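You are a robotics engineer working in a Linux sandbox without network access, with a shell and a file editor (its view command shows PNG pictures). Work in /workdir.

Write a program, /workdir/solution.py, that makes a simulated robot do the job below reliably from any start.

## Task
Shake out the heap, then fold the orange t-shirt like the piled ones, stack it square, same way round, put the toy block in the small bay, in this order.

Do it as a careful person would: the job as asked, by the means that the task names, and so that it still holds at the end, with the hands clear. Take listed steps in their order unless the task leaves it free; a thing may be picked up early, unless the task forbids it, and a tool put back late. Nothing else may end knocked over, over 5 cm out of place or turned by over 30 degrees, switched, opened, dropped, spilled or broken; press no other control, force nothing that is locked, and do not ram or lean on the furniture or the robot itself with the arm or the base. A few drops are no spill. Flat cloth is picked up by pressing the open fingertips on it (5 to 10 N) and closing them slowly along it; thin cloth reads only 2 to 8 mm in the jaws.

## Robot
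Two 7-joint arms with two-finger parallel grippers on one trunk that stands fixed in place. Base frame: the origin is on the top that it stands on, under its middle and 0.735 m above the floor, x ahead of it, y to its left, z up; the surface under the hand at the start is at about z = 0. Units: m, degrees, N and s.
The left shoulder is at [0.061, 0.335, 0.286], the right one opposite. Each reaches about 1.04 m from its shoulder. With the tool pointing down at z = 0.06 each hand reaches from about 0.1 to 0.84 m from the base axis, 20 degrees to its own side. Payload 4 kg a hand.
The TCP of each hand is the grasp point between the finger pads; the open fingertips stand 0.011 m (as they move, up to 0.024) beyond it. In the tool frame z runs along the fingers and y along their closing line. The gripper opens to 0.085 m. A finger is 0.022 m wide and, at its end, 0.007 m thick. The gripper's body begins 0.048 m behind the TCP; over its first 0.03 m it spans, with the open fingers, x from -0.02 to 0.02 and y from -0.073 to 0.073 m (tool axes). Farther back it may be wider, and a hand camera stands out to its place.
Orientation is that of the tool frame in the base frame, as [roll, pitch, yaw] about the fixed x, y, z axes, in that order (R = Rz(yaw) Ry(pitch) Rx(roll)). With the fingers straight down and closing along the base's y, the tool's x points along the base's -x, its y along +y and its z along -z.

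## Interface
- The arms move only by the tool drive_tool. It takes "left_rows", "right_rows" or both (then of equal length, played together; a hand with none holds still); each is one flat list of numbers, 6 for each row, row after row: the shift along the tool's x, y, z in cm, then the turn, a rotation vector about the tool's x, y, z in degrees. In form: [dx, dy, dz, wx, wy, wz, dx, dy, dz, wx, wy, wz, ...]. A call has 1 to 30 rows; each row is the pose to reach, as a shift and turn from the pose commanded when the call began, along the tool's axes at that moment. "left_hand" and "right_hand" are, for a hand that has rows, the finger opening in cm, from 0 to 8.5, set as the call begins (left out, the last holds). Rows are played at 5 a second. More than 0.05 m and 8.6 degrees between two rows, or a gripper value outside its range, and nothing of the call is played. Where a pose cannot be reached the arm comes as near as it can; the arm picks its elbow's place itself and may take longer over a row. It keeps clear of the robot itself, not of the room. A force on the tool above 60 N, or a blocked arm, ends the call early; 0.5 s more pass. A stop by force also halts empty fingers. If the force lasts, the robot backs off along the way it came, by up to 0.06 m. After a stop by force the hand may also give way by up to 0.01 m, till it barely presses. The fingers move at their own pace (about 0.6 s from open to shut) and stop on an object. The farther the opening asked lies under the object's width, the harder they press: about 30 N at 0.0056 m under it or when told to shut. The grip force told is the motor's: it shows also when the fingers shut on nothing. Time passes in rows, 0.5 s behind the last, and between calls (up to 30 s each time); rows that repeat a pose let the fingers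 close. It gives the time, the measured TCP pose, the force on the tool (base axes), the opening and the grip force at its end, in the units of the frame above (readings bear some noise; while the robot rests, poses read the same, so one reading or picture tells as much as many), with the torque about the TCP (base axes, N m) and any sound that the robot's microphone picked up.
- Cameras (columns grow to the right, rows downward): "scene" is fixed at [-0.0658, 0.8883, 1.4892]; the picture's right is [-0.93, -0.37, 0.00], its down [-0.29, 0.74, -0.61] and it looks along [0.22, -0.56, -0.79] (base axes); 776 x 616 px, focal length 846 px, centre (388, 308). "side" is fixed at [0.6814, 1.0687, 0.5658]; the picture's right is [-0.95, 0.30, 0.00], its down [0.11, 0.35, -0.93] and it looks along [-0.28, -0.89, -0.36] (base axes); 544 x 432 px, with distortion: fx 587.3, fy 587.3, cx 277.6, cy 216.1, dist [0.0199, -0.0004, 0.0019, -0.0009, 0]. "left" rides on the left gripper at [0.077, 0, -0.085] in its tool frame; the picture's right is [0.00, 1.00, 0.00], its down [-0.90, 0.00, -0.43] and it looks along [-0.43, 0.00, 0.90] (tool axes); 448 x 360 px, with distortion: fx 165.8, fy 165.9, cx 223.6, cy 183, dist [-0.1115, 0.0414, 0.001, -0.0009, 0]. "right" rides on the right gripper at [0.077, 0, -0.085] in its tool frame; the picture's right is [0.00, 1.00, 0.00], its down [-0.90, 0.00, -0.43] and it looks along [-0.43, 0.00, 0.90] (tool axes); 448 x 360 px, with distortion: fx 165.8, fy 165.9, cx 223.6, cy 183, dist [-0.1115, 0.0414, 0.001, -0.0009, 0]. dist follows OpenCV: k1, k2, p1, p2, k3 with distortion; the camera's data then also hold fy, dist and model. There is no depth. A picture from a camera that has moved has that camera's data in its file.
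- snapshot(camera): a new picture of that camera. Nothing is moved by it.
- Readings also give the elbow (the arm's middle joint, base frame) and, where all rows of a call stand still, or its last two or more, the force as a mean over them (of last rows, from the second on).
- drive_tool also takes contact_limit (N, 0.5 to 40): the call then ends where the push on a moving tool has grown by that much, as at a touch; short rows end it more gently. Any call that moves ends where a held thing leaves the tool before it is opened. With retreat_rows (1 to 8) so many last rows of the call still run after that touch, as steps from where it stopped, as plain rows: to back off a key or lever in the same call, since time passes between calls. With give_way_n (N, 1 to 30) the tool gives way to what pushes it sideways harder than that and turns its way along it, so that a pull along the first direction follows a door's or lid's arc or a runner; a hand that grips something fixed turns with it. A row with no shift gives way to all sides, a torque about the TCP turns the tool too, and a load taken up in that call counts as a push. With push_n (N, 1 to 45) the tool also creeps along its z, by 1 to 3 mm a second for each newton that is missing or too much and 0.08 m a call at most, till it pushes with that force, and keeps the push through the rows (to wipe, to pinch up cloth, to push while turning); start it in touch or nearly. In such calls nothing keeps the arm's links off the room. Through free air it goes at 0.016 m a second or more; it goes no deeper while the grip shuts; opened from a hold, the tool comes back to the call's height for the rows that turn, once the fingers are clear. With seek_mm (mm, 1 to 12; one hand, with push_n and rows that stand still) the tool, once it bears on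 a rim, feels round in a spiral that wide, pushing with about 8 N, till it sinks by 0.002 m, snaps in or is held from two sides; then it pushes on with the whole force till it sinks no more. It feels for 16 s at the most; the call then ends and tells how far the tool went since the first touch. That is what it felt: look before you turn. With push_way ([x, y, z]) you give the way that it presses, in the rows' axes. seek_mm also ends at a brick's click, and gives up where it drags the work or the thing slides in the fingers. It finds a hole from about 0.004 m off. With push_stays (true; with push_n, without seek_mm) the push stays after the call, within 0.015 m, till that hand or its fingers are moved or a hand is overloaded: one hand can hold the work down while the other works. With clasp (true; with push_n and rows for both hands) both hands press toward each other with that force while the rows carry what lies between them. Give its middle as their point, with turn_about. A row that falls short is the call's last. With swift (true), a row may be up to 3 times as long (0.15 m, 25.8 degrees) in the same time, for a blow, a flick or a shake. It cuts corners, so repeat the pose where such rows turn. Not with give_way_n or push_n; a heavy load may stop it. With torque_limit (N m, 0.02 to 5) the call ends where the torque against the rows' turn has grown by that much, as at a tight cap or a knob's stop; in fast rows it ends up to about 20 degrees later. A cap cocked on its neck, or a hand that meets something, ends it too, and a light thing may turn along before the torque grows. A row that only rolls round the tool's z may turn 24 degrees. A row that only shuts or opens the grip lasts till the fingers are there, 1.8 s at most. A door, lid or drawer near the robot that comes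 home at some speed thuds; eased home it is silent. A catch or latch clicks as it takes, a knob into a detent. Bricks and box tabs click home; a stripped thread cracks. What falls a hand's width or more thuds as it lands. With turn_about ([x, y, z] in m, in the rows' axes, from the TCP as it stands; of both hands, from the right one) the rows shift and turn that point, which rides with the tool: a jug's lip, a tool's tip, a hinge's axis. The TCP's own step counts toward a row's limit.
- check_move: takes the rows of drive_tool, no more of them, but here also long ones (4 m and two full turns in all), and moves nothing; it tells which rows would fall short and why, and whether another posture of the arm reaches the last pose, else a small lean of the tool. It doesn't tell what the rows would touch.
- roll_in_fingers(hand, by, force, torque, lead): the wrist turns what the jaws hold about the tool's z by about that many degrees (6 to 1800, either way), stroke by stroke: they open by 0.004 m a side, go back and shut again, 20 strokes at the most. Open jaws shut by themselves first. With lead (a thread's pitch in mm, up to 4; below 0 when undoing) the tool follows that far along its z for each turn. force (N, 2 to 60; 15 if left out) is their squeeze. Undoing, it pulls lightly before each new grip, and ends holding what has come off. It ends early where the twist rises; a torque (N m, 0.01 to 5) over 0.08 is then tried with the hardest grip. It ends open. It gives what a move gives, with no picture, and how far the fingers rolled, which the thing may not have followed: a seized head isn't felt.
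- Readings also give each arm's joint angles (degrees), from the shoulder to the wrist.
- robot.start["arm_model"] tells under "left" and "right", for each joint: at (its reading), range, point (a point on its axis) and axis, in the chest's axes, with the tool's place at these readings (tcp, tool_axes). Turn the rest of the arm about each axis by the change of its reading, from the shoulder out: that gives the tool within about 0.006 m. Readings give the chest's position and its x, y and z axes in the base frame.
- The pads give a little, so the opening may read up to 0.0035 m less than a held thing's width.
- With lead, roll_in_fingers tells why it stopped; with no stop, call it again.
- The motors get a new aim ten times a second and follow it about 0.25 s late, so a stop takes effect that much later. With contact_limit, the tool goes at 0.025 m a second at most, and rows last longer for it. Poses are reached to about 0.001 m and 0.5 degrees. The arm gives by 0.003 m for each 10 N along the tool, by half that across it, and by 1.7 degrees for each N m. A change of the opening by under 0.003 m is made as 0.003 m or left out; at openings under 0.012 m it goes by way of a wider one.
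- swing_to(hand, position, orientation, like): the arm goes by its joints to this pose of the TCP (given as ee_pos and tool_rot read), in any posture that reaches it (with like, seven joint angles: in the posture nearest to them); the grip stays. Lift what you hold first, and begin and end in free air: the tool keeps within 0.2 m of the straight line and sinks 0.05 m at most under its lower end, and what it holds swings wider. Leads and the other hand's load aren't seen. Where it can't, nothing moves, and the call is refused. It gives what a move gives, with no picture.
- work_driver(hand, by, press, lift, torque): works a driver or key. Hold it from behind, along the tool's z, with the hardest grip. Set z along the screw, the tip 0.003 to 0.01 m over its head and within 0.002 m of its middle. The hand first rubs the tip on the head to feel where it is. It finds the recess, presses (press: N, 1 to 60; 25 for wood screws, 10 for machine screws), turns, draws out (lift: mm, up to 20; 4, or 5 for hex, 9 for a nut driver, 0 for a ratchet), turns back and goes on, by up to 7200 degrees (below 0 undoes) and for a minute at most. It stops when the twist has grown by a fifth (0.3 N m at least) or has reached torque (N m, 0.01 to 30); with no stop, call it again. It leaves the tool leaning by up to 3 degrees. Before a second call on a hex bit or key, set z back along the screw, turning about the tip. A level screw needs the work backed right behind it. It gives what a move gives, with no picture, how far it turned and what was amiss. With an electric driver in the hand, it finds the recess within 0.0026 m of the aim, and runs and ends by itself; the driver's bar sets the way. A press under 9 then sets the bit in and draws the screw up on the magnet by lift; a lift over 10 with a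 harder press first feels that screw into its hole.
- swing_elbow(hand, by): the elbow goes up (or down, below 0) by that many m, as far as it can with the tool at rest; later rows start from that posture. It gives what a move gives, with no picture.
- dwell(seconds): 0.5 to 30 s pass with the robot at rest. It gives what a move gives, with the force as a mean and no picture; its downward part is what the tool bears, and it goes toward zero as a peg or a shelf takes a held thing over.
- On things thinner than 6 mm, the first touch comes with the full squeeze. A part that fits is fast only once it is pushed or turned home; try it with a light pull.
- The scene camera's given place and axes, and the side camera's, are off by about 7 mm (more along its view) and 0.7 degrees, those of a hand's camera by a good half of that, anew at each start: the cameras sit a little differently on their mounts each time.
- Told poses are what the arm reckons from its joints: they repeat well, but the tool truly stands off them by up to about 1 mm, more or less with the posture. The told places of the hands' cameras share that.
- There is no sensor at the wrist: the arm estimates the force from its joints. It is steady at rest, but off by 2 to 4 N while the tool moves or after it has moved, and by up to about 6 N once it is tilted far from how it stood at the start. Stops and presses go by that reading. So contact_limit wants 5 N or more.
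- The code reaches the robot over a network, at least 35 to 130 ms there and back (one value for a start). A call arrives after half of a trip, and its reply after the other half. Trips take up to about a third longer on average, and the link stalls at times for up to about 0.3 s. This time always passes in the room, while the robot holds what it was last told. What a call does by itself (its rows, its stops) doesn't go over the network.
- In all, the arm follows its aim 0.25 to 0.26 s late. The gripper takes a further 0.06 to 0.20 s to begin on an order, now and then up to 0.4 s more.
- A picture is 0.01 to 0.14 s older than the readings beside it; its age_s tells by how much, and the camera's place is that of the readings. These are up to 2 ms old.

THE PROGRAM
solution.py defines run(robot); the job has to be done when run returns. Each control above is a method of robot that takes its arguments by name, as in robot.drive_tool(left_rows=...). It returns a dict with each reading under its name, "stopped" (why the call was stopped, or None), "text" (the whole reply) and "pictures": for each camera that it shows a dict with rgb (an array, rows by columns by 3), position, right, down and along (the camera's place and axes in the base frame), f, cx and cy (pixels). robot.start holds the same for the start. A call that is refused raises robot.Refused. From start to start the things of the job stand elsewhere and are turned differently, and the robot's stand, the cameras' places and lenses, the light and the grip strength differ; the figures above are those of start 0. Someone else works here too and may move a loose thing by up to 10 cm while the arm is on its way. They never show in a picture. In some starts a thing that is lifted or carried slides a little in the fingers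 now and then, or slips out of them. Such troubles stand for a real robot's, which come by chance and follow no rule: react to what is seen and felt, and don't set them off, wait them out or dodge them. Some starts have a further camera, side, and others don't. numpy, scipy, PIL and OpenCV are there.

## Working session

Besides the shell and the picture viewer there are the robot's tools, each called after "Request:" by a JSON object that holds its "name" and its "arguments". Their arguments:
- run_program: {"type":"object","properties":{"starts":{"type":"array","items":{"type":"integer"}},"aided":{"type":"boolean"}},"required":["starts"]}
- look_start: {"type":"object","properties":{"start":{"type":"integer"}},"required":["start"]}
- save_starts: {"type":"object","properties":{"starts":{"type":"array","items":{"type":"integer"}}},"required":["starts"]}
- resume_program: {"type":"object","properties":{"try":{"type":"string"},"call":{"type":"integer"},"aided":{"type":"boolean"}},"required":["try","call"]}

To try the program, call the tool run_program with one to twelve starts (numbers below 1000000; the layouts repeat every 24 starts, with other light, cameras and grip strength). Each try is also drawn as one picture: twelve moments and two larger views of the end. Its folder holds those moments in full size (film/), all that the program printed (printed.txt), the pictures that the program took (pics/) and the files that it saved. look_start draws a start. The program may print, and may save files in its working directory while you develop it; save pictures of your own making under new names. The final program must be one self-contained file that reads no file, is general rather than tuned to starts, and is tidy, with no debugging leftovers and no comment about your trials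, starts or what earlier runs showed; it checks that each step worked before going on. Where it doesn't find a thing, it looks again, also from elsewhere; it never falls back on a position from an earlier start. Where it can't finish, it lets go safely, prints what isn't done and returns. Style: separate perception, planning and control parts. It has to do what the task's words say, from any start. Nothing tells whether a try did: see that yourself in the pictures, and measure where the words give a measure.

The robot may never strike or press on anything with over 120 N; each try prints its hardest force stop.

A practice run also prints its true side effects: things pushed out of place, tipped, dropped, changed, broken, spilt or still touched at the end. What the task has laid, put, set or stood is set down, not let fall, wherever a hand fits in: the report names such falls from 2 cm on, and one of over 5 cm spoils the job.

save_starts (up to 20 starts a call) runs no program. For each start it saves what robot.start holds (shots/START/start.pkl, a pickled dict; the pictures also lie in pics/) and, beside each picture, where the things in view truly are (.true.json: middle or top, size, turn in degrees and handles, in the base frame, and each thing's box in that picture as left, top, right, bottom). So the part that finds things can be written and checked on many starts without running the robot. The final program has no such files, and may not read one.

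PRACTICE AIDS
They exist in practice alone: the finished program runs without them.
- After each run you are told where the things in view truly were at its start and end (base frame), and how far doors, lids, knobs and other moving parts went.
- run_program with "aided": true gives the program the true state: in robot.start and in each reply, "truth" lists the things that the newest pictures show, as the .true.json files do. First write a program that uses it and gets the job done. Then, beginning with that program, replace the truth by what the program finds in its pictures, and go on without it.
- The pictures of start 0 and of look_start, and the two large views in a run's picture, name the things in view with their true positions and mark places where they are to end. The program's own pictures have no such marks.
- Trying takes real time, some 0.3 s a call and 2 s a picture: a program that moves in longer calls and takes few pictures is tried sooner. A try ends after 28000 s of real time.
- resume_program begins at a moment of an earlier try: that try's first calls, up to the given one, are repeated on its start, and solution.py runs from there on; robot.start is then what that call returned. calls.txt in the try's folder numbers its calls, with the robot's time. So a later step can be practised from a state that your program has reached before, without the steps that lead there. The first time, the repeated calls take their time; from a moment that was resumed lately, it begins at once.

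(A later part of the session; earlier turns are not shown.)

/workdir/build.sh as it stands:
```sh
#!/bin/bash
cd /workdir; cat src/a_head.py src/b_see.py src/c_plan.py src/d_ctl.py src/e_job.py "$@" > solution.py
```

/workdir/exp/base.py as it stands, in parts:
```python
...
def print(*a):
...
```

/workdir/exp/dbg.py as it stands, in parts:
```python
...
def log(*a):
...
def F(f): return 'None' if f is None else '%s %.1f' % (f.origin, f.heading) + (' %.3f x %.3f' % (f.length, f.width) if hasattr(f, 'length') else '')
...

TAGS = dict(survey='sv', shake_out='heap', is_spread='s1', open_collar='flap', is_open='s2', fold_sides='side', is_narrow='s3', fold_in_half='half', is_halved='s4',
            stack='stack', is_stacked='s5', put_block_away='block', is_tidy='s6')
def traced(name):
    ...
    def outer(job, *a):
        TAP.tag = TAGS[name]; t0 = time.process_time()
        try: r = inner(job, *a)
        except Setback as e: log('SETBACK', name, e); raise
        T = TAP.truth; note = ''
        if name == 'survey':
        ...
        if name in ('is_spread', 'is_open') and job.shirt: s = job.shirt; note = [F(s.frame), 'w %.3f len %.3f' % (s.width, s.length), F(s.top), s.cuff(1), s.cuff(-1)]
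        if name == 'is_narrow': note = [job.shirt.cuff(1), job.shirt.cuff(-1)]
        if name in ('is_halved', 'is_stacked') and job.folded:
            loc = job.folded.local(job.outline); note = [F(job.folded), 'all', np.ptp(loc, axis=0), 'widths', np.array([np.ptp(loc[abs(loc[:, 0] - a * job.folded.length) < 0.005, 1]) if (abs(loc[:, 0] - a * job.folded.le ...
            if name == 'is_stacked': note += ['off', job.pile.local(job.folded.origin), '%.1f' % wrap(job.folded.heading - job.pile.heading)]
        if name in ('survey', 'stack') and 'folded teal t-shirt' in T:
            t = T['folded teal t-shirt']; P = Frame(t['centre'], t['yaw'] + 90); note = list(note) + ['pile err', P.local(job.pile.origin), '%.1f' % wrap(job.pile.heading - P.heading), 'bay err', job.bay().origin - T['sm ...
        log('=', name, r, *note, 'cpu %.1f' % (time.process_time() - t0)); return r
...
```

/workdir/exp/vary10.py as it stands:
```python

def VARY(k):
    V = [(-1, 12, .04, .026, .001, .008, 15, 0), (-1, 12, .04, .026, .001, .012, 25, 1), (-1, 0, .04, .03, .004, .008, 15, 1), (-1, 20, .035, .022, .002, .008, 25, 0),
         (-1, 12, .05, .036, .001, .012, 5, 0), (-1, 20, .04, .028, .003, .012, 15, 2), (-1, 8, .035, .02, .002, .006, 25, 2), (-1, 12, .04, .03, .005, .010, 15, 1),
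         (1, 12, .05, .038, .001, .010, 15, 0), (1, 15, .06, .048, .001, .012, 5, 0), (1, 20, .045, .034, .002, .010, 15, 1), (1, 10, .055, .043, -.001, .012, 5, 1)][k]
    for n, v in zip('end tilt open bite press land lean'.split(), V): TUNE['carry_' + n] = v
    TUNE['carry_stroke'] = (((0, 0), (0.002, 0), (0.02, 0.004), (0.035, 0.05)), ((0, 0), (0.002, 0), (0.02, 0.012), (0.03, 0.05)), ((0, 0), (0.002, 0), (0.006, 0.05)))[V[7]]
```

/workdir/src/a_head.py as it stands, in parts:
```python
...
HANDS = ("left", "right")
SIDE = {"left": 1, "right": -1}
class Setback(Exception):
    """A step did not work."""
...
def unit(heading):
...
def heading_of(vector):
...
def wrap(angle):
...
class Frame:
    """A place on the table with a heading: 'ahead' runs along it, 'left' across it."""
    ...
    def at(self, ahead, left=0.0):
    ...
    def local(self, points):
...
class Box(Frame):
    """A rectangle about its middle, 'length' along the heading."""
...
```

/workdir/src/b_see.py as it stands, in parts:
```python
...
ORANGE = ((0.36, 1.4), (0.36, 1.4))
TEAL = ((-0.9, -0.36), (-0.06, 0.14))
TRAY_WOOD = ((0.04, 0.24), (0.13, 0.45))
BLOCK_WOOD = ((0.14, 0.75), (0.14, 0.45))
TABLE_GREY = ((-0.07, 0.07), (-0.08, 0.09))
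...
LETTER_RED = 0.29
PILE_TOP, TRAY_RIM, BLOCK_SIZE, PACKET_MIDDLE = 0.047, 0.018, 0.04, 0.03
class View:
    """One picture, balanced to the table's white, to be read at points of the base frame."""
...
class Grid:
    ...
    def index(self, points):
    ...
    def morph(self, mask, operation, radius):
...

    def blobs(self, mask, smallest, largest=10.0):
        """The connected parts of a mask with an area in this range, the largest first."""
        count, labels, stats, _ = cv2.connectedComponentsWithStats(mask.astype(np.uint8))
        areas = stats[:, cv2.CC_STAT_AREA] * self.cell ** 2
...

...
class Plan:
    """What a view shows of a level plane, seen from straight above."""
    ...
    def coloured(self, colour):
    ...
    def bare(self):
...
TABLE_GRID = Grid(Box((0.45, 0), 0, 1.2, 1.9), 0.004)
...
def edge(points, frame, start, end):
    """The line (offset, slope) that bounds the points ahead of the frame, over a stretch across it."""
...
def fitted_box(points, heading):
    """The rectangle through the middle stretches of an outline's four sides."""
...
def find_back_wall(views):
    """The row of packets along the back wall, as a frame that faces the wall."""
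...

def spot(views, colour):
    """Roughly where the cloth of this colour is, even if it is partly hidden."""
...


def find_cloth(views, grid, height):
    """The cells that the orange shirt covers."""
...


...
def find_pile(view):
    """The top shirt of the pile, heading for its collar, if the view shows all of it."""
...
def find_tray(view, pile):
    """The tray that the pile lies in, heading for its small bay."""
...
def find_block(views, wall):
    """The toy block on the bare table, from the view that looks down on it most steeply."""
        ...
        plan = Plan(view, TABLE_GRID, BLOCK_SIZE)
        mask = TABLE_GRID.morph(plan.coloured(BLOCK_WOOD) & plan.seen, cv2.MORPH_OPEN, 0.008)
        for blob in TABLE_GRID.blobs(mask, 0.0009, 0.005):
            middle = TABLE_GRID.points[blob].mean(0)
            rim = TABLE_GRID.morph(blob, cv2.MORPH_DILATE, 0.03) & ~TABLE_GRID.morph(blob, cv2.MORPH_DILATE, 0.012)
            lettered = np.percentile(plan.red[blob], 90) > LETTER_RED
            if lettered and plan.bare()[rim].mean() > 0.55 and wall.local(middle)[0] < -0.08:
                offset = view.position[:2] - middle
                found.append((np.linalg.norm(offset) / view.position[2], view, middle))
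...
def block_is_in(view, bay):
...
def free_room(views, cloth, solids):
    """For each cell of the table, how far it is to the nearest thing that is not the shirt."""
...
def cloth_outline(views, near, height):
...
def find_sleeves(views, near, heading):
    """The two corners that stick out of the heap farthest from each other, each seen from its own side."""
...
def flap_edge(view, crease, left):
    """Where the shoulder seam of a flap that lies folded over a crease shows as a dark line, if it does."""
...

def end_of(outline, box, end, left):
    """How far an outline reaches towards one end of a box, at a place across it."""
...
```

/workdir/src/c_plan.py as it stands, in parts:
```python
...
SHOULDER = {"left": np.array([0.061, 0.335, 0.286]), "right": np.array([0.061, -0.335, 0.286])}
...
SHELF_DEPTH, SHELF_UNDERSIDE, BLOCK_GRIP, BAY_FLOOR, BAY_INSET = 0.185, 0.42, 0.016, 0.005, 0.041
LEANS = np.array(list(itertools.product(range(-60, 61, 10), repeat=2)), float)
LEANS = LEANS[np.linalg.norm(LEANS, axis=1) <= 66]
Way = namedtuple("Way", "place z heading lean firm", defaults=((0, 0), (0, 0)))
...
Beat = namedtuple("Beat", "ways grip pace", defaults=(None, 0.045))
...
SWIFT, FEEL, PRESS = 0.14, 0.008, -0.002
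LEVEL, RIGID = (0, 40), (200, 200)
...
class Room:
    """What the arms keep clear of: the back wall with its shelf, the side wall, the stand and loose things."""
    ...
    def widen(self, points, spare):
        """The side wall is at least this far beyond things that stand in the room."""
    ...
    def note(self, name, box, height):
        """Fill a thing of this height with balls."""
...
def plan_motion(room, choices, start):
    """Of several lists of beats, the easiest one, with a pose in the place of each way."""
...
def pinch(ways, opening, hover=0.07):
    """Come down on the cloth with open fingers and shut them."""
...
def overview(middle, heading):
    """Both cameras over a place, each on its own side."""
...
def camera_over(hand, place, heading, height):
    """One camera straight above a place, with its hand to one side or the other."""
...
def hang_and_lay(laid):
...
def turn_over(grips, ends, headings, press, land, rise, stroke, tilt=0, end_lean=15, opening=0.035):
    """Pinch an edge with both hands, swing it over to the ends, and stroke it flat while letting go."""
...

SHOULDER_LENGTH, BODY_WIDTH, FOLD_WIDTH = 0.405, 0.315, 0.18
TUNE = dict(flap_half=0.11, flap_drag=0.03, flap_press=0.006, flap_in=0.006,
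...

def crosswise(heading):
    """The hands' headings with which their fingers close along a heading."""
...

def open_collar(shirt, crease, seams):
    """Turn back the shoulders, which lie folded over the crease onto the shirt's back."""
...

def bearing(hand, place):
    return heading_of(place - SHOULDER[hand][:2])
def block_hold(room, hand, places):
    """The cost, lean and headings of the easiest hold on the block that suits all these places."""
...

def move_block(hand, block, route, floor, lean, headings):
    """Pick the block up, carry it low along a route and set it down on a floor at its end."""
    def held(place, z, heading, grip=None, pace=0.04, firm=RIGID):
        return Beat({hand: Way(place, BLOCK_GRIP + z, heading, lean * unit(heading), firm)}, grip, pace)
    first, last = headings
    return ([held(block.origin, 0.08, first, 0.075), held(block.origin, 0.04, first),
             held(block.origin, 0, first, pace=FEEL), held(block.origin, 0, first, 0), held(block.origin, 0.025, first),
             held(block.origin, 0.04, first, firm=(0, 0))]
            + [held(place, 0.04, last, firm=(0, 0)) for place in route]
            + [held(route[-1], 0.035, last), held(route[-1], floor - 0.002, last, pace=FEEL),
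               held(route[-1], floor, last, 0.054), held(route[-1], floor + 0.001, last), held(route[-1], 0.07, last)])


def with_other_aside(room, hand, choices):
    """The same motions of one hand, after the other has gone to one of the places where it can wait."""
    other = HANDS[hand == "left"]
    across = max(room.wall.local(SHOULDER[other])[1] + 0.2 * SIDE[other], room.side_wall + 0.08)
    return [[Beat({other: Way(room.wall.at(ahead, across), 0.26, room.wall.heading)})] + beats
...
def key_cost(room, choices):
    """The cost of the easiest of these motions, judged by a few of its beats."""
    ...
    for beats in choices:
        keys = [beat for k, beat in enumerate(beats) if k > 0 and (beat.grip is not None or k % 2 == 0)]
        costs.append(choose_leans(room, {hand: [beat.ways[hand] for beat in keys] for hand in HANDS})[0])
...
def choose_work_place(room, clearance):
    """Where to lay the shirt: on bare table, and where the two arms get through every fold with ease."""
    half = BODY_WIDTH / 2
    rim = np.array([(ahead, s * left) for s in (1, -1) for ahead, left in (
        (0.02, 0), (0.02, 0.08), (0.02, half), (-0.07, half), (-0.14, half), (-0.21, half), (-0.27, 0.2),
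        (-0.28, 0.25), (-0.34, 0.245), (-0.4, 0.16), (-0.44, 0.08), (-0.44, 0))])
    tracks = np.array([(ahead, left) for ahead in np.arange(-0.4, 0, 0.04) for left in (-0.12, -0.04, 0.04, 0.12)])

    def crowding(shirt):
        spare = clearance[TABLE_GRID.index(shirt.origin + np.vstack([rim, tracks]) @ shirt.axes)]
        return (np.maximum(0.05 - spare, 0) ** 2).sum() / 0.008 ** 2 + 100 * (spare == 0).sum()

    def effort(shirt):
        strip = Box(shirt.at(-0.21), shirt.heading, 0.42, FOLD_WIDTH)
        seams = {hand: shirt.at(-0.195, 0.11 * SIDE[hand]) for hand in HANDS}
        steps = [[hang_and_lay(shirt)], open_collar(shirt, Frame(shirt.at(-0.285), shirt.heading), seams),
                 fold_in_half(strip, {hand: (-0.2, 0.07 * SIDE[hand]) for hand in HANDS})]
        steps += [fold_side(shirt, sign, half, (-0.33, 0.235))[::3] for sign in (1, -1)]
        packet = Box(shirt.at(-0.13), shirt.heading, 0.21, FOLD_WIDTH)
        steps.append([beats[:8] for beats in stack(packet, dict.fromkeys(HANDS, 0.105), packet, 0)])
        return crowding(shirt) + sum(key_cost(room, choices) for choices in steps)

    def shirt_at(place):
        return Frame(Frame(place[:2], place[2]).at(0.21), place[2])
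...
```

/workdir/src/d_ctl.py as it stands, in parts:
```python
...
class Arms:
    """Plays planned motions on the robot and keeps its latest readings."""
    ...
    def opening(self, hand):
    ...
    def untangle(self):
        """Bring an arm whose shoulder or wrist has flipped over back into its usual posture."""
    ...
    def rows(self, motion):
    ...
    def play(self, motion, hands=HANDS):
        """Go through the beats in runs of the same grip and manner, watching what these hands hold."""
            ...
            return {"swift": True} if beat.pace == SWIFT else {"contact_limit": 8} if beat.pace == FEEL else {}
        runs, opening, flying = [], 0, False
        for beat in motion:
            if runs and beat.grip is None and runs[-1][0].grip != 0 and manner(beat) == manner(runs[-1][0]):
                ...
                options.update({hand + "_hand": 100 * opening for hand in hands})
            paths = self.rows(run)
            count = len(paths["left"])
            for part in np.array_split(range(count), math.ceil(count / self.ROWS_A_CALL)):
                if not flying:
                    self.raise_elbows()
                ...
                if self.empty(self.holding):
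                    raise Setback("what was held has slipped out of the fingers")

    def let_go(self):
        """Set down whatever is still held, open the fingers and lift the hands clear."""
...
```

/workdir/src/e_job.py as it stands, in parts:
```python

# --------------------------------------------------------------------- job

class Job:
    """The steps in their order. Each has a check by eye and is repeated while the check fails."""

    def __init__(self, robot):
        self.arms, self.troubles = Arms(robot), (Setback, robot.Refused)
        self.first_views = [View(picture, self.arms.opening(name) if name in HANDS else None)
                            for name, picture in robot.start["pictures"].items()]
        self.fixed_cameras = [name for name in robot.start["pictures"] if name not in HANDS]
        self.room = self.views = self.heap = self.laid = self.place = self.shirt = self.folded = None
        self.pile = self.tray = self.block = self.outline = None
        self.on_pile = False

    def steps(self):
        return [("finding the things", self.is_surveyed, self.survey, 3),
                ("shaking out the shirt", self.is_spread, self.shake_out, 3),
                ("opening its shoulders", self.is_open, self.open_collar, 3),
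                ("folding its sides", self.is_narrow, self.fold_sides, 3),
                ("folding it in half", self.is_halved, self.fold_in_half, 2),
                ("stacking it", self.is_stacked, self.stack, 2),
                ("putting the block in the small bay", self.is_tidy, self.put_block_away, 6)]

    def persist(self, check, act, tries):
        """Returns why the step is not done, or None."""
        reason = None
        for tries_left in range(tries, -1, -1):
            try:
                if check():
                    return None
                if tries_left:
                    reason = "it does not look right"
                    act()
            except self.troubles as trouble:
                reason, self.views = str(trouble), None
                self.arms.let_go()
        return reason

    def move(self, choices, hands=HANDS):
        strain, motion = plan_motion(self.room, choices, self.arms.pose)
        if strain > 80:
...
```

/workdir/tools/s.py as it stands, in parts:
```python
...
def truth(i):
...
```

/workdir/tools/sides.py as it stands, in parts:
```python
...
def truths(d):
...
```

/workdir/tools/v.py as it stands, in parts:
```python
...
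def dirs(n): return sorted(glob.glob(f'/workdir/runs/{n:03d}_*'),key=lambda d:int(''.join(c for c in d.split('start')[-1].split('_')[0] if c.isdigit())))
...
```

```bash
cd /workdir && cp -r src src_010 && python - <<'E'
import re
def sub(f,a,b):
    s=open(f).read(); assert s.count(a)==1,(f,a,s.count(a)); open(f,'w').write(s.replace(a,b))
def between(f,a,b,new):
    s=open(f).read(); i=s.index(a); j=s.index(b,i) if b else len(s); open(f,'w').write(s[:i]+new+s[j:])
B,C,D,E='src/b_see.py','src/c_plan.py','src/d_ctl.py','src/e_job.py'
between(B,'def spot(','def find_cloth','''def spot(views, colour, ground):
    """Roughly where cloth of this colour lies on that ground, even if it is partly hidden."""
    spots = []
    for view in views:
        plan = Plan(view, TABLE_GRID, 0.04)
        for blob in TABLE_GRID.blobs(TABLE_GRID.morph(plan.coloured(colour) & plan.seen, cv2.MORPH_OPEN, 0.008), 0.004):
            share = plan.coloured(ground)[TABLE_GRID.around(blob, 0.06) & plan.seen].mean()
            if share > 0.2:
                spots.append((share * blob.sum(), TABLE_GRID.points[blob].mean(0)))
    return max(spots, key=lambda item: item[0])[1] if spots else None


''')
sub(B,'''    def blobs(self, mask''','''    def around(self, mask, width):
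        return self.morph(mask, cv2.MORPH_DILATE, width) & ~self.morph(mask, cv2.MORPH_DILATE, 0.012)

    def blobs(self, mask''')
sub(B,'''        mask = TABLE_GRID.morph(plan.coloured(BLOCK_WOOD) & plan.seen, cv2.MORPH_OPEN, 0.008)
        for blob in TABLE_GRID.blobs(mask, 0.0009, 0.005):
            middle = TABLE_GRID.points[blob].mean(0)
            rim = TABLE_GRID.morph(blob, cv2.MORPH_DILATE, 0.03) & ~TABLE_GRID.morph(blob, cv2.MORPH_DILATE, 0.012)
            lettered = np.percentile(plan.red[blob], 90) > LETTER_RED
            if lettered and plan.bare()[rim].mean() > 0.55 and wall.local(middle)[0] < -0.08:
''','''        mask = TABLE_GRID.morph(plan.coloured(BLOCK_WOOD) & plan.seen, cv2.MORPH_OPEN, 0.008)
        for blob in TABLE_GRID.blobs(mask, 0.0009, 0.005):
            middle = TABLE_GRID.points[blob].mean(0)
            lettered = np.percentile(plan.red[blob], 90) > LETTER_RED
            alone = plan.bare()[TABLE_GRID.around(blob, 0.03)].mean() > 0.55
            if lettered and alone and wall.local(middle)[0] < -0.08:
''')
sub(B,'BLOCK_WOOD = ((0.14, 0.75), (0.14, 0.45))','BLOCK_WOOD = ((0.12, 1.5), (0.14, 0.6))')
between(B,'def end_of(',None,'''class Shape:
    """An outline, measured in a frame."""

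    def __init__(self, outline, frame):
        self.frame, self.local = frame, frame.local(outline)

    def reach(self, axis, sign, station):
        near = self.local[abs(self.local[:, 1 - axis] - station) < 0.006, axis] * sign
        if not len(near):
            raise Setback("the shirt is out of shape")
        return sign * near.max()

    def back(self, left):
        """Where the outline's back end is, at a place across it."""
        return self.reach(0, -1, left)

    def side(self, sign, ahead):
        """Where the outline's left (+1) or right (-1) side is, at a place along it."""
        return self.reach(1, sign, ahead)

    def cuff(self, sign):
        """The outer end of a sleeve."""
        upper = self.local[self.local[:, 0] < -0.2]
        reach = upper[:, 1] * sign
        return np.array([upper[reach > reach.max() - 0.015, 0].mean(), sign * reach.max()])

    def neck(self):
        """How far to the left the notch of the collar lies."""
        body = self.local[abs(self.local[:, 1]) < 0.12]
        hull = cv2.convexHull(body.astype(np.float32))
        top = body[(body[:, 0] < body[:, 0].min() + 0.05) & (abs(body[:, 1]) < 0.075)]
        depth = np.array([cv2.pointPolygonTest(hull, point.tolist(), True) for point in top])
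        if not len(top) or depth.max() < 0.006:
            return 0.0
        return np.average(top[:, 1], weights=np.maximum(depth - 0.4 * depth.max(), 0))


class Spread(Shape):
    """A shirt that lies spread out. Its frame stands mid-hem and heads from the collar to the hem."""

    def __init__(self, outline, heading):
        reach = Frame((0, 0), heading).local(outline)
        lower = reach[reach[:, 0] > reach[:, 0].max() - 0.15, 1]
        frame = Frame(Frame((0, 0), heading).at(reach[:, 0].max(), (lower.min() + lower.max()) / 2), heading)
        for _ in range(3):
            hem, hem_slope = edge(outline, frame, -0.11, 0.11)
            left, left_slope = edge(outline, Frame(frame.origin, frame.heading + 90), 0.04, 0.16)
            right, right_slope = edge(outline, Frame(frame.origin, frame.heading - 90), -0.16, -0.04)
            left, right = left + 0.1 * left_slope, right - 0.1 * right_slope
            turn = math.degrees(math.atan((2 * hem_slope + left_slope + right_slope) / 4))
            frame = Frame(frame.at(hem, (left - right) / 2), frame.heading - turn)
        super().__init__(outline, frame)
        self.width = left + right
        self.length, slope = edge(outline, Frame(frame.origin, frame.heading + 180), -0.11, 0.11)
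        self.top = Frame(frame.at(-self.length), frame.heading - math.degrees(math.atan(slope)))
''')

between(C,'SHOULDER_LENGTH, BODY_WIDTH','def crosswise','''SHOULDER_LENGTH, BODY_WIDTH, FOLD_WIDTH, SHOULDER_GRIP, DRAWN = 0.405, 0.315, 0.165, 0.11, 0.045
TUNE = dict(flap_press=0.006, flap_tilt=0, creases={1: (0.085, 0.087), -1: (0.082, 0.068)}, side_slack=0.016, half_over=0.006,
            carry_land=0.010, carry_lean=15, carry_stroke=((0, 0), (0.002, 0), (0.02, 0.012), (0.03, 0.05)))


''')
between(C,'def open_collar','def bearing','''def open_collar(shirt, seams):
    """Turn back the shoulders, which lie folded over onto the shirt's back, and draw the shirt smooth."""
    grips = {hand: seams[hand] - 0.006 * shirt.axes[0] for hand in HANDS}
    ends = {hand: shirt.at(-0.378 - DRAWN, SHOULDER_GRIP * SIDE[hand]) for hand in HANDS}
    rise = {hand: 0.3 * np.linalg.norm(ends[hand] - grips[hand]) for hand in HANDS}
    stroke = ((0, 0), (0.002, 0), (0.026, 0.004), (0.036, 0.05))
    return [turn_over(grips, ends, headings, TUNE["flap_press"], 0.005, rise, stroke, TUNE["flap_tilt"], 10, 0.04)
            for headings in crosswise(shirt.heading)]


def fold_side(shirt, sign, hem, cuff, neck):
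    """Fold one side with its sleeve over the back; either hand may take the hem."""
    at_hem, at_neck = TUNE["creases"][sign]
    start, end = shirt.at(0, hem + sign * (at_hem - BODY_WIDTH / 2)), shirt.at(-0.33, neck + sign * at_neck)
    crease = Frame(start, heading_of(start - end))
    corners = crease.local([shirt.at(-0.022, hem), shirt.at(*cuff)])
    grips = [crease.at(ahead, left - sign * 0.004) for ahead, left in corners]
    ends = [crease.at(ahead, sign * min(TUNE["side_slack"] - sign * left, sign * left)) for ahead, left in corners]
    stroke = ((0, 0), (0.002, 0), (0.03, 0.012), (0.04, 0.05))
    return [turn_over(dict(zip(order, grips)), dict(zip(order, ends)), dict(zip(order, shirt.heading + np.array([0, turn]))),
                      PRESS, 0.007, dict(zip(order, 0.62 * abs(corners[:, 1]))), stroke, end_lean=20)
            for order in (HANDS, HANDS[::-1]) for turn in (0, -25, 25)]


def fold_in_half(strip, shoulders):
    """Bring the shoulders of the strip over onto its hem."""
    grips = {hand: strip.at(ahead + 0.009, left) for hand, (ahead, left) in shoulders.items()}
    ends = {hand: strip.at(strip.length / 2 + TUNE["half_over"] - 0.016, left) for hand, (_, left) in shoulders.items()}
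    stroke = ((0, 0), (0.002, 0), (0.025, 0.004), (0.04, 0.05))
    return [turn_over(grips, ends, headings, PRESS + 0.001, 0.014, dict.fromkeys(HANDS, 0.14), stroke, tilt=7)
            for headings in crosswise(strip.heading)]


def stack(packet, corners, pile, base):
    """Take the folded shirt by its fold, carry it hanging and draw it out on the pile."""
    hang, land = packet.length - 0.005, PILE_TOP + TUNE["carry_land"]
    goal = Frame(pile.at(0.002, 0.004), pile.heading)

    def beats(headings):
        def held(frame, ahead, z, lean, grip=None, pace=0.04, firm=(0, 0)):
            return Beat({hand: Way(frame.at(corners[hand][0] + 0.008 + ahead, corners[hand][1]), z,
                                   headings[hand] + wrap(frame.heading - packet.heading), lean * frame.axes[0], firm)
                         for hand in HANDS}, grip, pace)
        plan = pinch(held(packet, 0, base + 0.003, 12).ways, 0.04)
        plan += [held(packet, 0.01, base + 0.04, 8), held(packet, 0.3 * hang, base + 0.55 * hang, 5),
                 held(packet, 0.7 * hang, base + hang, 0), held(packet, 0.7 * hang, PILE_TOP + hang + 0.04, 0),
                 held(goal, hang + 0.02, PILE_TOP + hang + 0.04, -10), held(goal, hang + 0.03, PILE_TOP + hang - 0.01, -10)]
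        plan += [held(goal, ahead * hang, land + up * hang, TUNE["carry_lean"] * (1 - up), pace=0.03, firm=(0, 0.5 * (up < 0.2)))
                 for ahead, up in ((0.9, 0.8), (0.6, 0.62), (0.35, 0.38), (0.14, 0.16), (0.04, 0.04))]
        return plan + [held(goal, 0.012 - length, land + lift, TUNE["carry_lean"], 0.025 if k == 0 else None, 0.03,
                            (0, 1 if lift < 0.02 else 0)) for k, (length, lift) in enumerate(TUNE["carry_stroke"])]
    return [beats(headings) for headings in crosswise(packet.heading)]


''')
between(C,'def move_block','def with_other_aside','''def move_block(hand, block, route, floor, lean, headings):
    """Stand over the block, pick it up, carry it low along a route and set it down on a floor at its end."""
    def held(place, z, heading, grip=None, pace=0.04, firm=RIGID):
        return Beat({hand: Way(place, BLOCK_GRIP + z, heading, lean * unit(heading), firm)}, grip, pace)

    def short_of_block(distance):
        return block.origin - distance * math.sin(math.radians(lean)) * unit(first), distance * math.cos(math.radians(lean))
    first, last = headings
    return ([held(*short_of_block(0.125), first, 0.075), held(*short_of_block(0.05), first),
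             held(block.origin, 0, first, pace=FEEL), held(block.origin, 0, first, 0), held(block.origin, 0.025, first),
             held(block.origin, 0.04, first, firm=(0, 0))]
            + [held(place, 0.04, last, firm=(0, 0)) for place in route]
            + [held(route[-1], 0.035, last), held(route[-1], floor - 0.002, last, pace=FEEL),
               held(route[-1], floor, last, 0.054), held(route[-1], floor + 0.001, last), held(route[-1], 0.07, last)])


''')
sub(C,'''keys = [beat for k, beat in enumerate(beats) if k > 0 and (beat.grip is not None or k % 2 == 0)]''',
      '''keys = [beat for k, beat in enumerate(beats[:0:-1]) if beat.grip is not None or k % 2 == 0][::-1]''')
between(C,'    half = BODY_WIDTH / 2\n','    def shirt_at','''    rim = np.array([(ahead, s * left) for s in (1, -1) for ahead, left in (
        (0.02, 0), (0.02, 0.08), (0.02, 0.16), (-0.07, 0.18), (-0.14, 0.16), (-0.21, 0.2), (-0.3, 0.25),
        (-0.355, 0.255), (-0.42, 0.16), (-0.465, 0.115), (-0.475, 0.06), (-0.46, 0))] + [(-0.3, 0.3), (-0.265, -0.26)])
    tracks = np.array([(ahead, left) for ahead in np.arange(-0.4, 0, 0.04) for left in (-0.12, -0.04, 0.04, 0.12)])

    def crowding(laid):
        spare = clearance[TABLE_GRID.index(laid.origin + np.vstack([rim, tracks]) @ laid.axes)]
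        return (np.maximum(0.04 - spare, 0) ** 2).sum() / 0.006 ** 2 + 100 * (spare == 0).sum()

    def effort(laid):
        shirt = Frame(laid.at(-DRAWN), laid.heading)
        strip = Box(shirt.at(-0.2), shirt.heading, 0.4, FOLD_WIDTH)
        packet = Box(shirt.at(-0.09), shirt.heading, 0.2, FOLD_WIDTH)
        steps = [[hang_and_lay(laid)], open_collar(laid, {hand: laid.at(-0.195, 0.02 + SHOULDER_GRIP * SIDE[hand]) for hand in HANDS}),
                 fold_in_half(strip, {hand: (-0.2, 0.06 * SIDE[hand]) for hand in HANDS}),
                 [beats[:8] for beats in stack(packet, {hand: (-0.1, 0.064 * SIDE[hand]) for hand in HANDS}, packet, 0)]]
        steps += [fold_side(shirt, sign, sign * BODY_WIDTH / 2, (-0.31, sign * 0.235), 0)[::3] for sign in (1, -1)]
        return crowding(laid) + sum(key_cost(room, choices) for choices in steps)

''')
sub(D,'''        runs, opening, flying = [], 0, False
''','''        runs, opening, flying, floor = [], 0, False, {}
''')
sub(D,'''            paths = self.rows(run)
''','''            paths = self.rows(run)
            for hand, height in floor.items():
                paths[hand] = np.maximum(paths[hand], (-np.inf, -np.inf, height, -np.inf, -np.inf, -np.inf))
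''')
sub(D,'''                    raise Setback("what was held has slipped out of the fingers")
''','''                    raise Setback("what was held has slipped out of the fingers")
            floor = {hand: self.pose[hand][2] for hand in hands if self.reading["stopped"]}
''')
open(E,'w').write('''
# --------------------------------------------------------------------- job

class Job:
    """The steps in their order. Each has a check by eye and is repeated while the check fails."""

    def __init__(self, robot):
        self.arms, self.troubles = Arms(robot), (Setback, robot.Refused)
        self.first_views = [View(picture, self.arms.opening(name) if name in HANDS else None)
                            for name, picture in robot.start["pictures"].items()]
        self.cameras = list(robot.start["pictures"])
        self.room = self.views = self.heap = self.laid = self.place = self.shirt = self.folded = None
        self.pile = self.tray = self.block = None
        self.on_pile = self.in_bay = False

    def steps(self):
        return [("finding the things", self.is_surveyed, self.survey, 3),
                ("shaking out the shirt", self.is_spread, self.shake_out, 3),
                ("opening its shoulders", self.is_open, self.open_collar, 3),
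                ("folding its sides", self.is_narrow, self.fold_side, 5),
                ("folding it in half", self.is_halved, self.fold_in_half, 3),
                ("stacking it", self.is_stacked, self.stack, 3),
                ("putting the block in the small bay", self.is_tidy, self.put_block_away, 9)]

    def persist(self, check, act, tries):
        """Returns why the step is not done, or None."""
        reason = None
        for tries_left in range(tries, -1, -1):
            try:
                if check():
                    return None
                if tries_left:
                    reason = "it does not look right"
                    act()
            except self.troubles as trouble:
                reason, self.views = str(trouble), None
                self.arms.let_go()
        return reason

    def move(self, choices, hands=HANDS):
        strain, motion = plan_motion(self.room, choices, self.arms.pose)
        if strain > 80:
            raise Setback("the arms have no clear way")
        self.views = None
        self.arms.play(motion, hands)

    def look(self, frame):
        """Both hands' views from above a place; they stay good until something is moved."""
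        if self.views is None:
            self.move(overview(frame.origin, frame.heading))
            self.arms.untangle()
            self.views = {hand: self.arms.view(hand) for hand in HANDS}
        return self.views

    def look_closely(self, hand, frame, height, alone=False):
        choices = camera_over(hand, frame.origin, frame.heading, height)
        self.move(with_other_aside(self.room, hand, choices) if alone else choices, [hand])
        self.arms.untangle()
        return self.arms.view(hand)

    def search(self, name, find, views=()):
        """Find a thing in these views, or else in new ones from other places over the table."""
        thing = find(views)
        for place in LOOKOUTS:
            if thing is None:
                with contextlib.suppress(Setback):
                    self.move(overview(np.array(place), self.room.wall.heading))
                thing = find([self.arms.view(camera) for camera in self.cameras])
        return found(thing, name)

    def search_block(self, views=()):
        return self.search("block", lambda views: find_block(views, self.room.wall), views)

    def see_shirt(self, height):
        return cloth_outline(self.look(self.place).values(), self.place.origin, height)

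    def see_pile(self, views=()):
        place = None if self.pile is None else self.pile.origin
        for _ in range(3):
            if place is None:
                place = self.search("pile", lambda views: spot(views, TEAL, TRAY_WOOD), views)
            self.room.widen(place, 0.16)
            view = self.look_closely("right", Frame(place, self.room.wall.heading), 0.3)
            pile, place, views = find_pile(view), None, [view]
            if pile:
                self.pile, self.tray = pile, find_tray(view, pile)
                self.room.widen(self.tray.corners(), 0.045)
                return view
        raise Setback("the pile is not in sight")

    def is_surveyed(self):
        return self.laid is not None

    def survey(self):
        self.arms.untangle()
        views, right_hand = self.first_views, self.arms.pose["right"][:2]
        self.room = Room(find_back_wall(views) or Frame((0.75, 0), 0), right_hand)
        heap = self.search("heap", lambda views: spot(views, ORANGE, TABLE_GREY), views)
        ahead, left = self.room.wall.local(heap)
        self.heap = Frame(self.room.wall.at(min(ahead, -0.3), left), self.room.wall.heading)
        views = views + list(self.look(self.heap).values())
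        cloth = found(find_cloth(self.views.values(), TABLE_GRID, 0.005), "heap")
        self.room = Room(self.search("back wall", find_back_wall, views), right_hand)
        self.block = self.search_block(views)
        views.append(self.see_pile(views))
        self.room.note("block", self.block, BLOCK_SIZE)
        self.room.note("pile", self.pile, PILE_TOP)
        solids = [self.tray, self.block, Box((0, 0), 0, 0.14, 0.18)] + [Box(SHOULDER[hand], 0, 0.1, 0.1) for hand in HANDS]
        self.laid = choose_work_place(self.room, free_room([view for view in views if view.on_hand], cloth, solids))

    def is_spread(self):
        if self.place is None:
            return False
        self.shirt = Spread(self.see_shirt(0.004), self.laid.heading)
        return abs(self.shirt.width - BODY_WIDTH) < 0.04 and self.shirt.length > 0.23

    def shake_out(self):
        corners = find_sleeves(self.look(self.heap), self.heap.origin, self.heap.heading)
        self.place = Frame(self.laid.at(-0.17), self.laid.heading)
        self.move([shake_out(corners, self.laid)])

    def is_open(self):
        self.shirt = Spread(self.see_shirt(0.004), self.shirt.frame.heading)
        self.place = Frame(self.shirt.frame.at(-0.21), self.shirt.frame.heading)
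        return self.shirt.length > 0.37

    def open_collar(self):
        seams = {hand: found(flap_edge(self.views[hand], self.shirt.top, 0.01 + SHOULDER_GRIP * SIDE[hand]), "shoulder seam")
                 for hand in HANDS}
        self.move(open_collar(self.shirt.frame, seams))

    def unfolded_sides(self):
        return [sign for sign in (1, -1)
                if max(sign * self.shirt.cuff(sign)[1], sign * self.shirt.side(sign, -0.025)) > FOLD_WIDTH / 2 + 0.045]

    def is_narrow(self):
        self.shirt = Shape(self.see_shirt(0.006), self.shirt.frame)
        return not self.unfolded_sides()

    def fold_side(self):
        shirt, sign = self.shirt, self.unfolded_sides()[0]
        self.move(fold_side(shirt.frame, sign, shirt.side(sign, -0.025), shirt.cuff(sign), shirt.neck()))

    def see_folded(self, outline, heading):
        self.folded = Shape(outline, fitted_box(outline, heading))
        return self.folded.frame

    def back_corners(self, inset):
        """Where to pinch the back end of the folded shirt, near its two sides."""
        sides = {hand: self.folded.side(SIDE[hand], 0.035 - self.folded.frame.length / 2) - SIDE[hand] * inset for hand in HANDS}
        return {hand: (self.folded.back(left), left) for hand, left in sides.items()}

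    def is_halved(self):
        return self.see_folded(self.see_shirt(0.012), self.place.heading).length < 0.26

    def fold_in_half(self):
        strip = self.folded.frame
        self.place = Frame(strip.at(0.1), strip.heading)
        self.move(fold_in_half(strip, self.back_corners(0.017)))

    def is_stacked(self):
        if not self.on_pile:
            return False
        view = self.look_closely("right", self.pile, 0.3, alone=True)
        self.tray = find_tray(view, self.pile)
        packet = self.see_folded(cloth_outline([view], self.pile.origin, PILE_TOP + 0.012), self.pile.heading)
        return np.linalg.norm(packet.origin - self.pile.origin) < 0.016 and abs(wrap(packet.heading - self.pile.heading)) < 6

    def stack(self):
        if not self.on_pile:
            self.see_pile()
        self.room.things.pop("pile", None)
        self.move(stack(self.folded.frame, self.back_corners(0.024), self.pile, PILE_TOP * self.on_pile))
        self.on_pile = True
        self.room.note("pile", self.pile, PILE_TOP + 0.025)

    def bay(self):
        return Frame(self.tray.at(self.tray.length / 2 - BAY_INSET), self.tray.heading)

    def is_tidy(self):
        if self.in_bay:
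            self.in_bay = block_is_in(self.look_closely("right", self.bay(), 0.2, alone=True), self.bay())
        return self.in_bay

    def block_stays(self, view, leeway):
        """Whether the block is where it was thought to be; either way it is then known anew."""
        before, self.block = self.block, self.search_block([view])
        return np.linalg.norm(self.block.origin - before.origin) < leeway

    def put_block_away(self):
        self.room.things.pop("block", None)
        bay = self.bay()
        cost, hand = min((block_hold(self.room, hand, [self.block, bay])[0], hand) for hand in HANDS)
        side = np.sign(bay.local(self.block.origin)[1])
        target, route, floor = bay, [bay.at(0, 0.19 * side), bay.origin], BAY_FLOOR
        if cost > 12 and np.linalg.norm(self.block.origin - self.place.origin) > 0.1:
            target, route, floor = self.place, [self.place.origin], 0.0
            hand = min(HANDS, key=lambda hand: block_hold(self.room, hand, [self.block, target])[0])
        above = Frame(self.block.origin, bearing(hand, self.block.origin))
        if self.block_stays(self.look_closely(hand, above, 0.14, alone=True), 0.04):
            beats = move_block(hand, self.block, route, floor, *block_hold(self.room, hand, [self.block, target])[1:])
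            self.move(with_other_aside(self.room, hand, [beats[:1]]), [hand])
            if self.block_stays(self.arms.view(hand), 0.01):
                self.in_bay = target is bay
                self.move(with_other_aside(self.room, hand, [beats]), [hand])
                self.block = target


def found(thing, name):
    if thing is None:
        raise Setback(f"the {name} is not in sight")
    return thing


def run(robot):
    job = Job(robot)
    steps = job.steps()
    for number, (name, check, act, tries) in enumerate(steps):
        reason = job.persist(check, act, tries)
        if reason:
            print(f"Stopped at {name}: {reason}. Not done:", "; ".join(step[0] for step in steps[number:]))
            return
    print("The shirt is folded and stacked, and the block is in the small bay.")
''')
sub(C,'LEANS = np.array(list','LOOKOUTS = ((0.4, 0.05), (0.33, 0.3), (0.36, -0.18), (0.25, 0.12))\nLEANS = np.array(list')
W='exp/dbg.py'
sub(W,"fold_sides='side'","fold_side='side'")
sub(W,"note = [job.shirt.cuff(1), job.shirt.cuff(-1)]","note = [job.shirt.cuff(1), job.shirt.cuff(-1), 'neck %.3f' % job.shirt.neck(), 'hem %.3f %.3f' % (job.shirt.side(1, -.025), job.shirt.side(-1, -.025))]")
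between(W,"        if name in ('is_halved', 'is_stacked')","        if name in ('survey', 'stack')","""        if name in ('is_halved', 'is_stacked') and job.folded and (name == 'is_halved' or job.on_pile):
            loc = job.folded.local; b = job.folded.frame; note = [F(b), 'all', np.ptp(loc, axis=0), 'widths', np.array([np.ptp(loc[abs(loc[:, 0] - a * b.length) < 0.005, 1]) if (abs(loc[:, 0] - a * b.length) < 0.005).any() else 0 for a in np.linspace(-0.42, 0.42, 6)])]
            if name == 'is_stacked': note += ['off', job.pile.local(b.origin), '%.1f' % wrap(b.heading - job.pile.heading)]
        if name == 'put_block_away': note = [F(job.block), job.in_bay]
""")
sub(W,"note = list(note) + ['pile err'","note = list(note) + ['pile true', F(P), 'pile err'")
open('exp/vary11.py','w').write('''
def VARY(k):
    TUNE['flap_press'], TUNE['flap_tilt'] = ((0.006, 0), (0.0075, 0), (0.005, 6))[k % 3]
    TUNE['creases'] = ({1: (0.085, 0.087), -1: (0.082, 0.068)}, {1: (0.080, 0.082), -1: (0.078, 0.066)}, {1: (0.082, 0.082), -1: (0.082, 0.073)})[k // 4]
''')
E
./build.sh exp/dbg.py exp/vary11.py; python - <<'E'
from tools.sides import *
err=[]
for n in sorted(map(int,[d for d in os.listdir('shots') if d.isdigit()])):
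    T={**truth(n%24),**truth(n)}; st=start(n); V=[S.View(p,.085 if name in S.HANDS else None) for name,p in st['pictures'].items()]
    w=S.find_back_wall(V); e=lambda q,k:9 if q is None else np.linalg.norm(q-T[k]['centre'][:2])
    b=S.find_block(V,w) if w else None
    err.append((n,w is None,e(S.spot(V,S.ORANGE,S.TABLE_GREY),'orange t-shirt'),e(S.spot(V,S.TEAL,S.TRAY_WOOD),'folded teal t-shirt'),e(b and b.origin,'toy block') if 'toy block' in T else -1))
err=np.array(err); print('nowall',err[err[:,1]>0,0]); 
for k in (2,3,4): print(np.percentile(err[:,k],[50,90]).round(3),[(int(r[0]),round(r[k],3)) for r in err if r[k]>(.06 if k<4 else .03)])
for d in dirs(10):
    L=open(d+'/log.txt').read().split('\n'); n=int(d.split('start')[-1])
    f=[l.split()[-1] for l in L if 'snap block' in l][0]; b=S.find_block([S.View(pk(f'{d}/{f}.pkl'),0.02)],S.Frame((.85,0),0)); t=truth(n%24)['toy block']
    T=truths(d); txt=open(d+'/log.txt').read(); m=re.findall('is_open True'+r' \[(.*?)\] (\S+)',txt)[-1]; F=S.Frame(np.array(m[0].split(),float),float(m[1])); r=[]
    for tag in ('s2','s3'): r.append(S.Shape(S.cloth_outline([S.View(pk(last(d,tag,c)),.02) for c in S.HANDS],F.at(-.2),.005),F).neck()-F.local(T[tag+'_right'][2])[1])
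    print(n,b and ((b.origin-t['centre'][:2]).round(4),round((b.heading-t['yaw']+45)%90-45,1),round(b.length,3),round(b.width,3)),np.round(r,3))
E
```

```text
nowall []
[0.016 0.035] [(658, np.float64(0.089))]
[0.009 0.023] []
[0.005 0.013] [(655, np.float64(9.0)), (703, np.float64(9.0))]
288 (array([-0.0008,  0.0004]), 0.4, 0.04, 0.04) [0.001 0.004]
313 (array([-0.0019,  0.0031]), 0.2, 0.041, 0.04) [-0.008 -0.007]
338 (array([-0.0007,  0.0011]), -1.1, 0.039, 0.038) [0. 0.]
367 (array([-0.0002, -0.0043]), 9.1, 0.04, 0.04) [-0.004 -0.005]
393 (array([-0.0034, -0.0011]), 0.3, 0.041, 0.041) [-0.001 -0.003]
431 (array([-0.0015,  0.0019]), -0.9, 0.041, 0.04) [0.001 0.015]
449 (array([-0.001, -0.004]), -0.6, 0.041, 0.04) [-0.001 -0.002]
466 (array([ 0.0032, -0.0033]), 0.9, 0.039, 0.04) [-0.008 -0.007]
485 (array([-0.0013, -0.0004]), -0.4, 0.04, 0.04) [0.005 0.003]
516 (array([ 0.0021, -0.0036]), -0.5, 0.039, 0.04) [-0.002 -0.003]
548 (array([-0.0012, -0.0008]), -0.6, 0.039, 0.04) [0.002 0.003]
573 (array([ 0.0002, -0.0005]), 1.0, 0.038, 0.039) [0.004 0.004]
```

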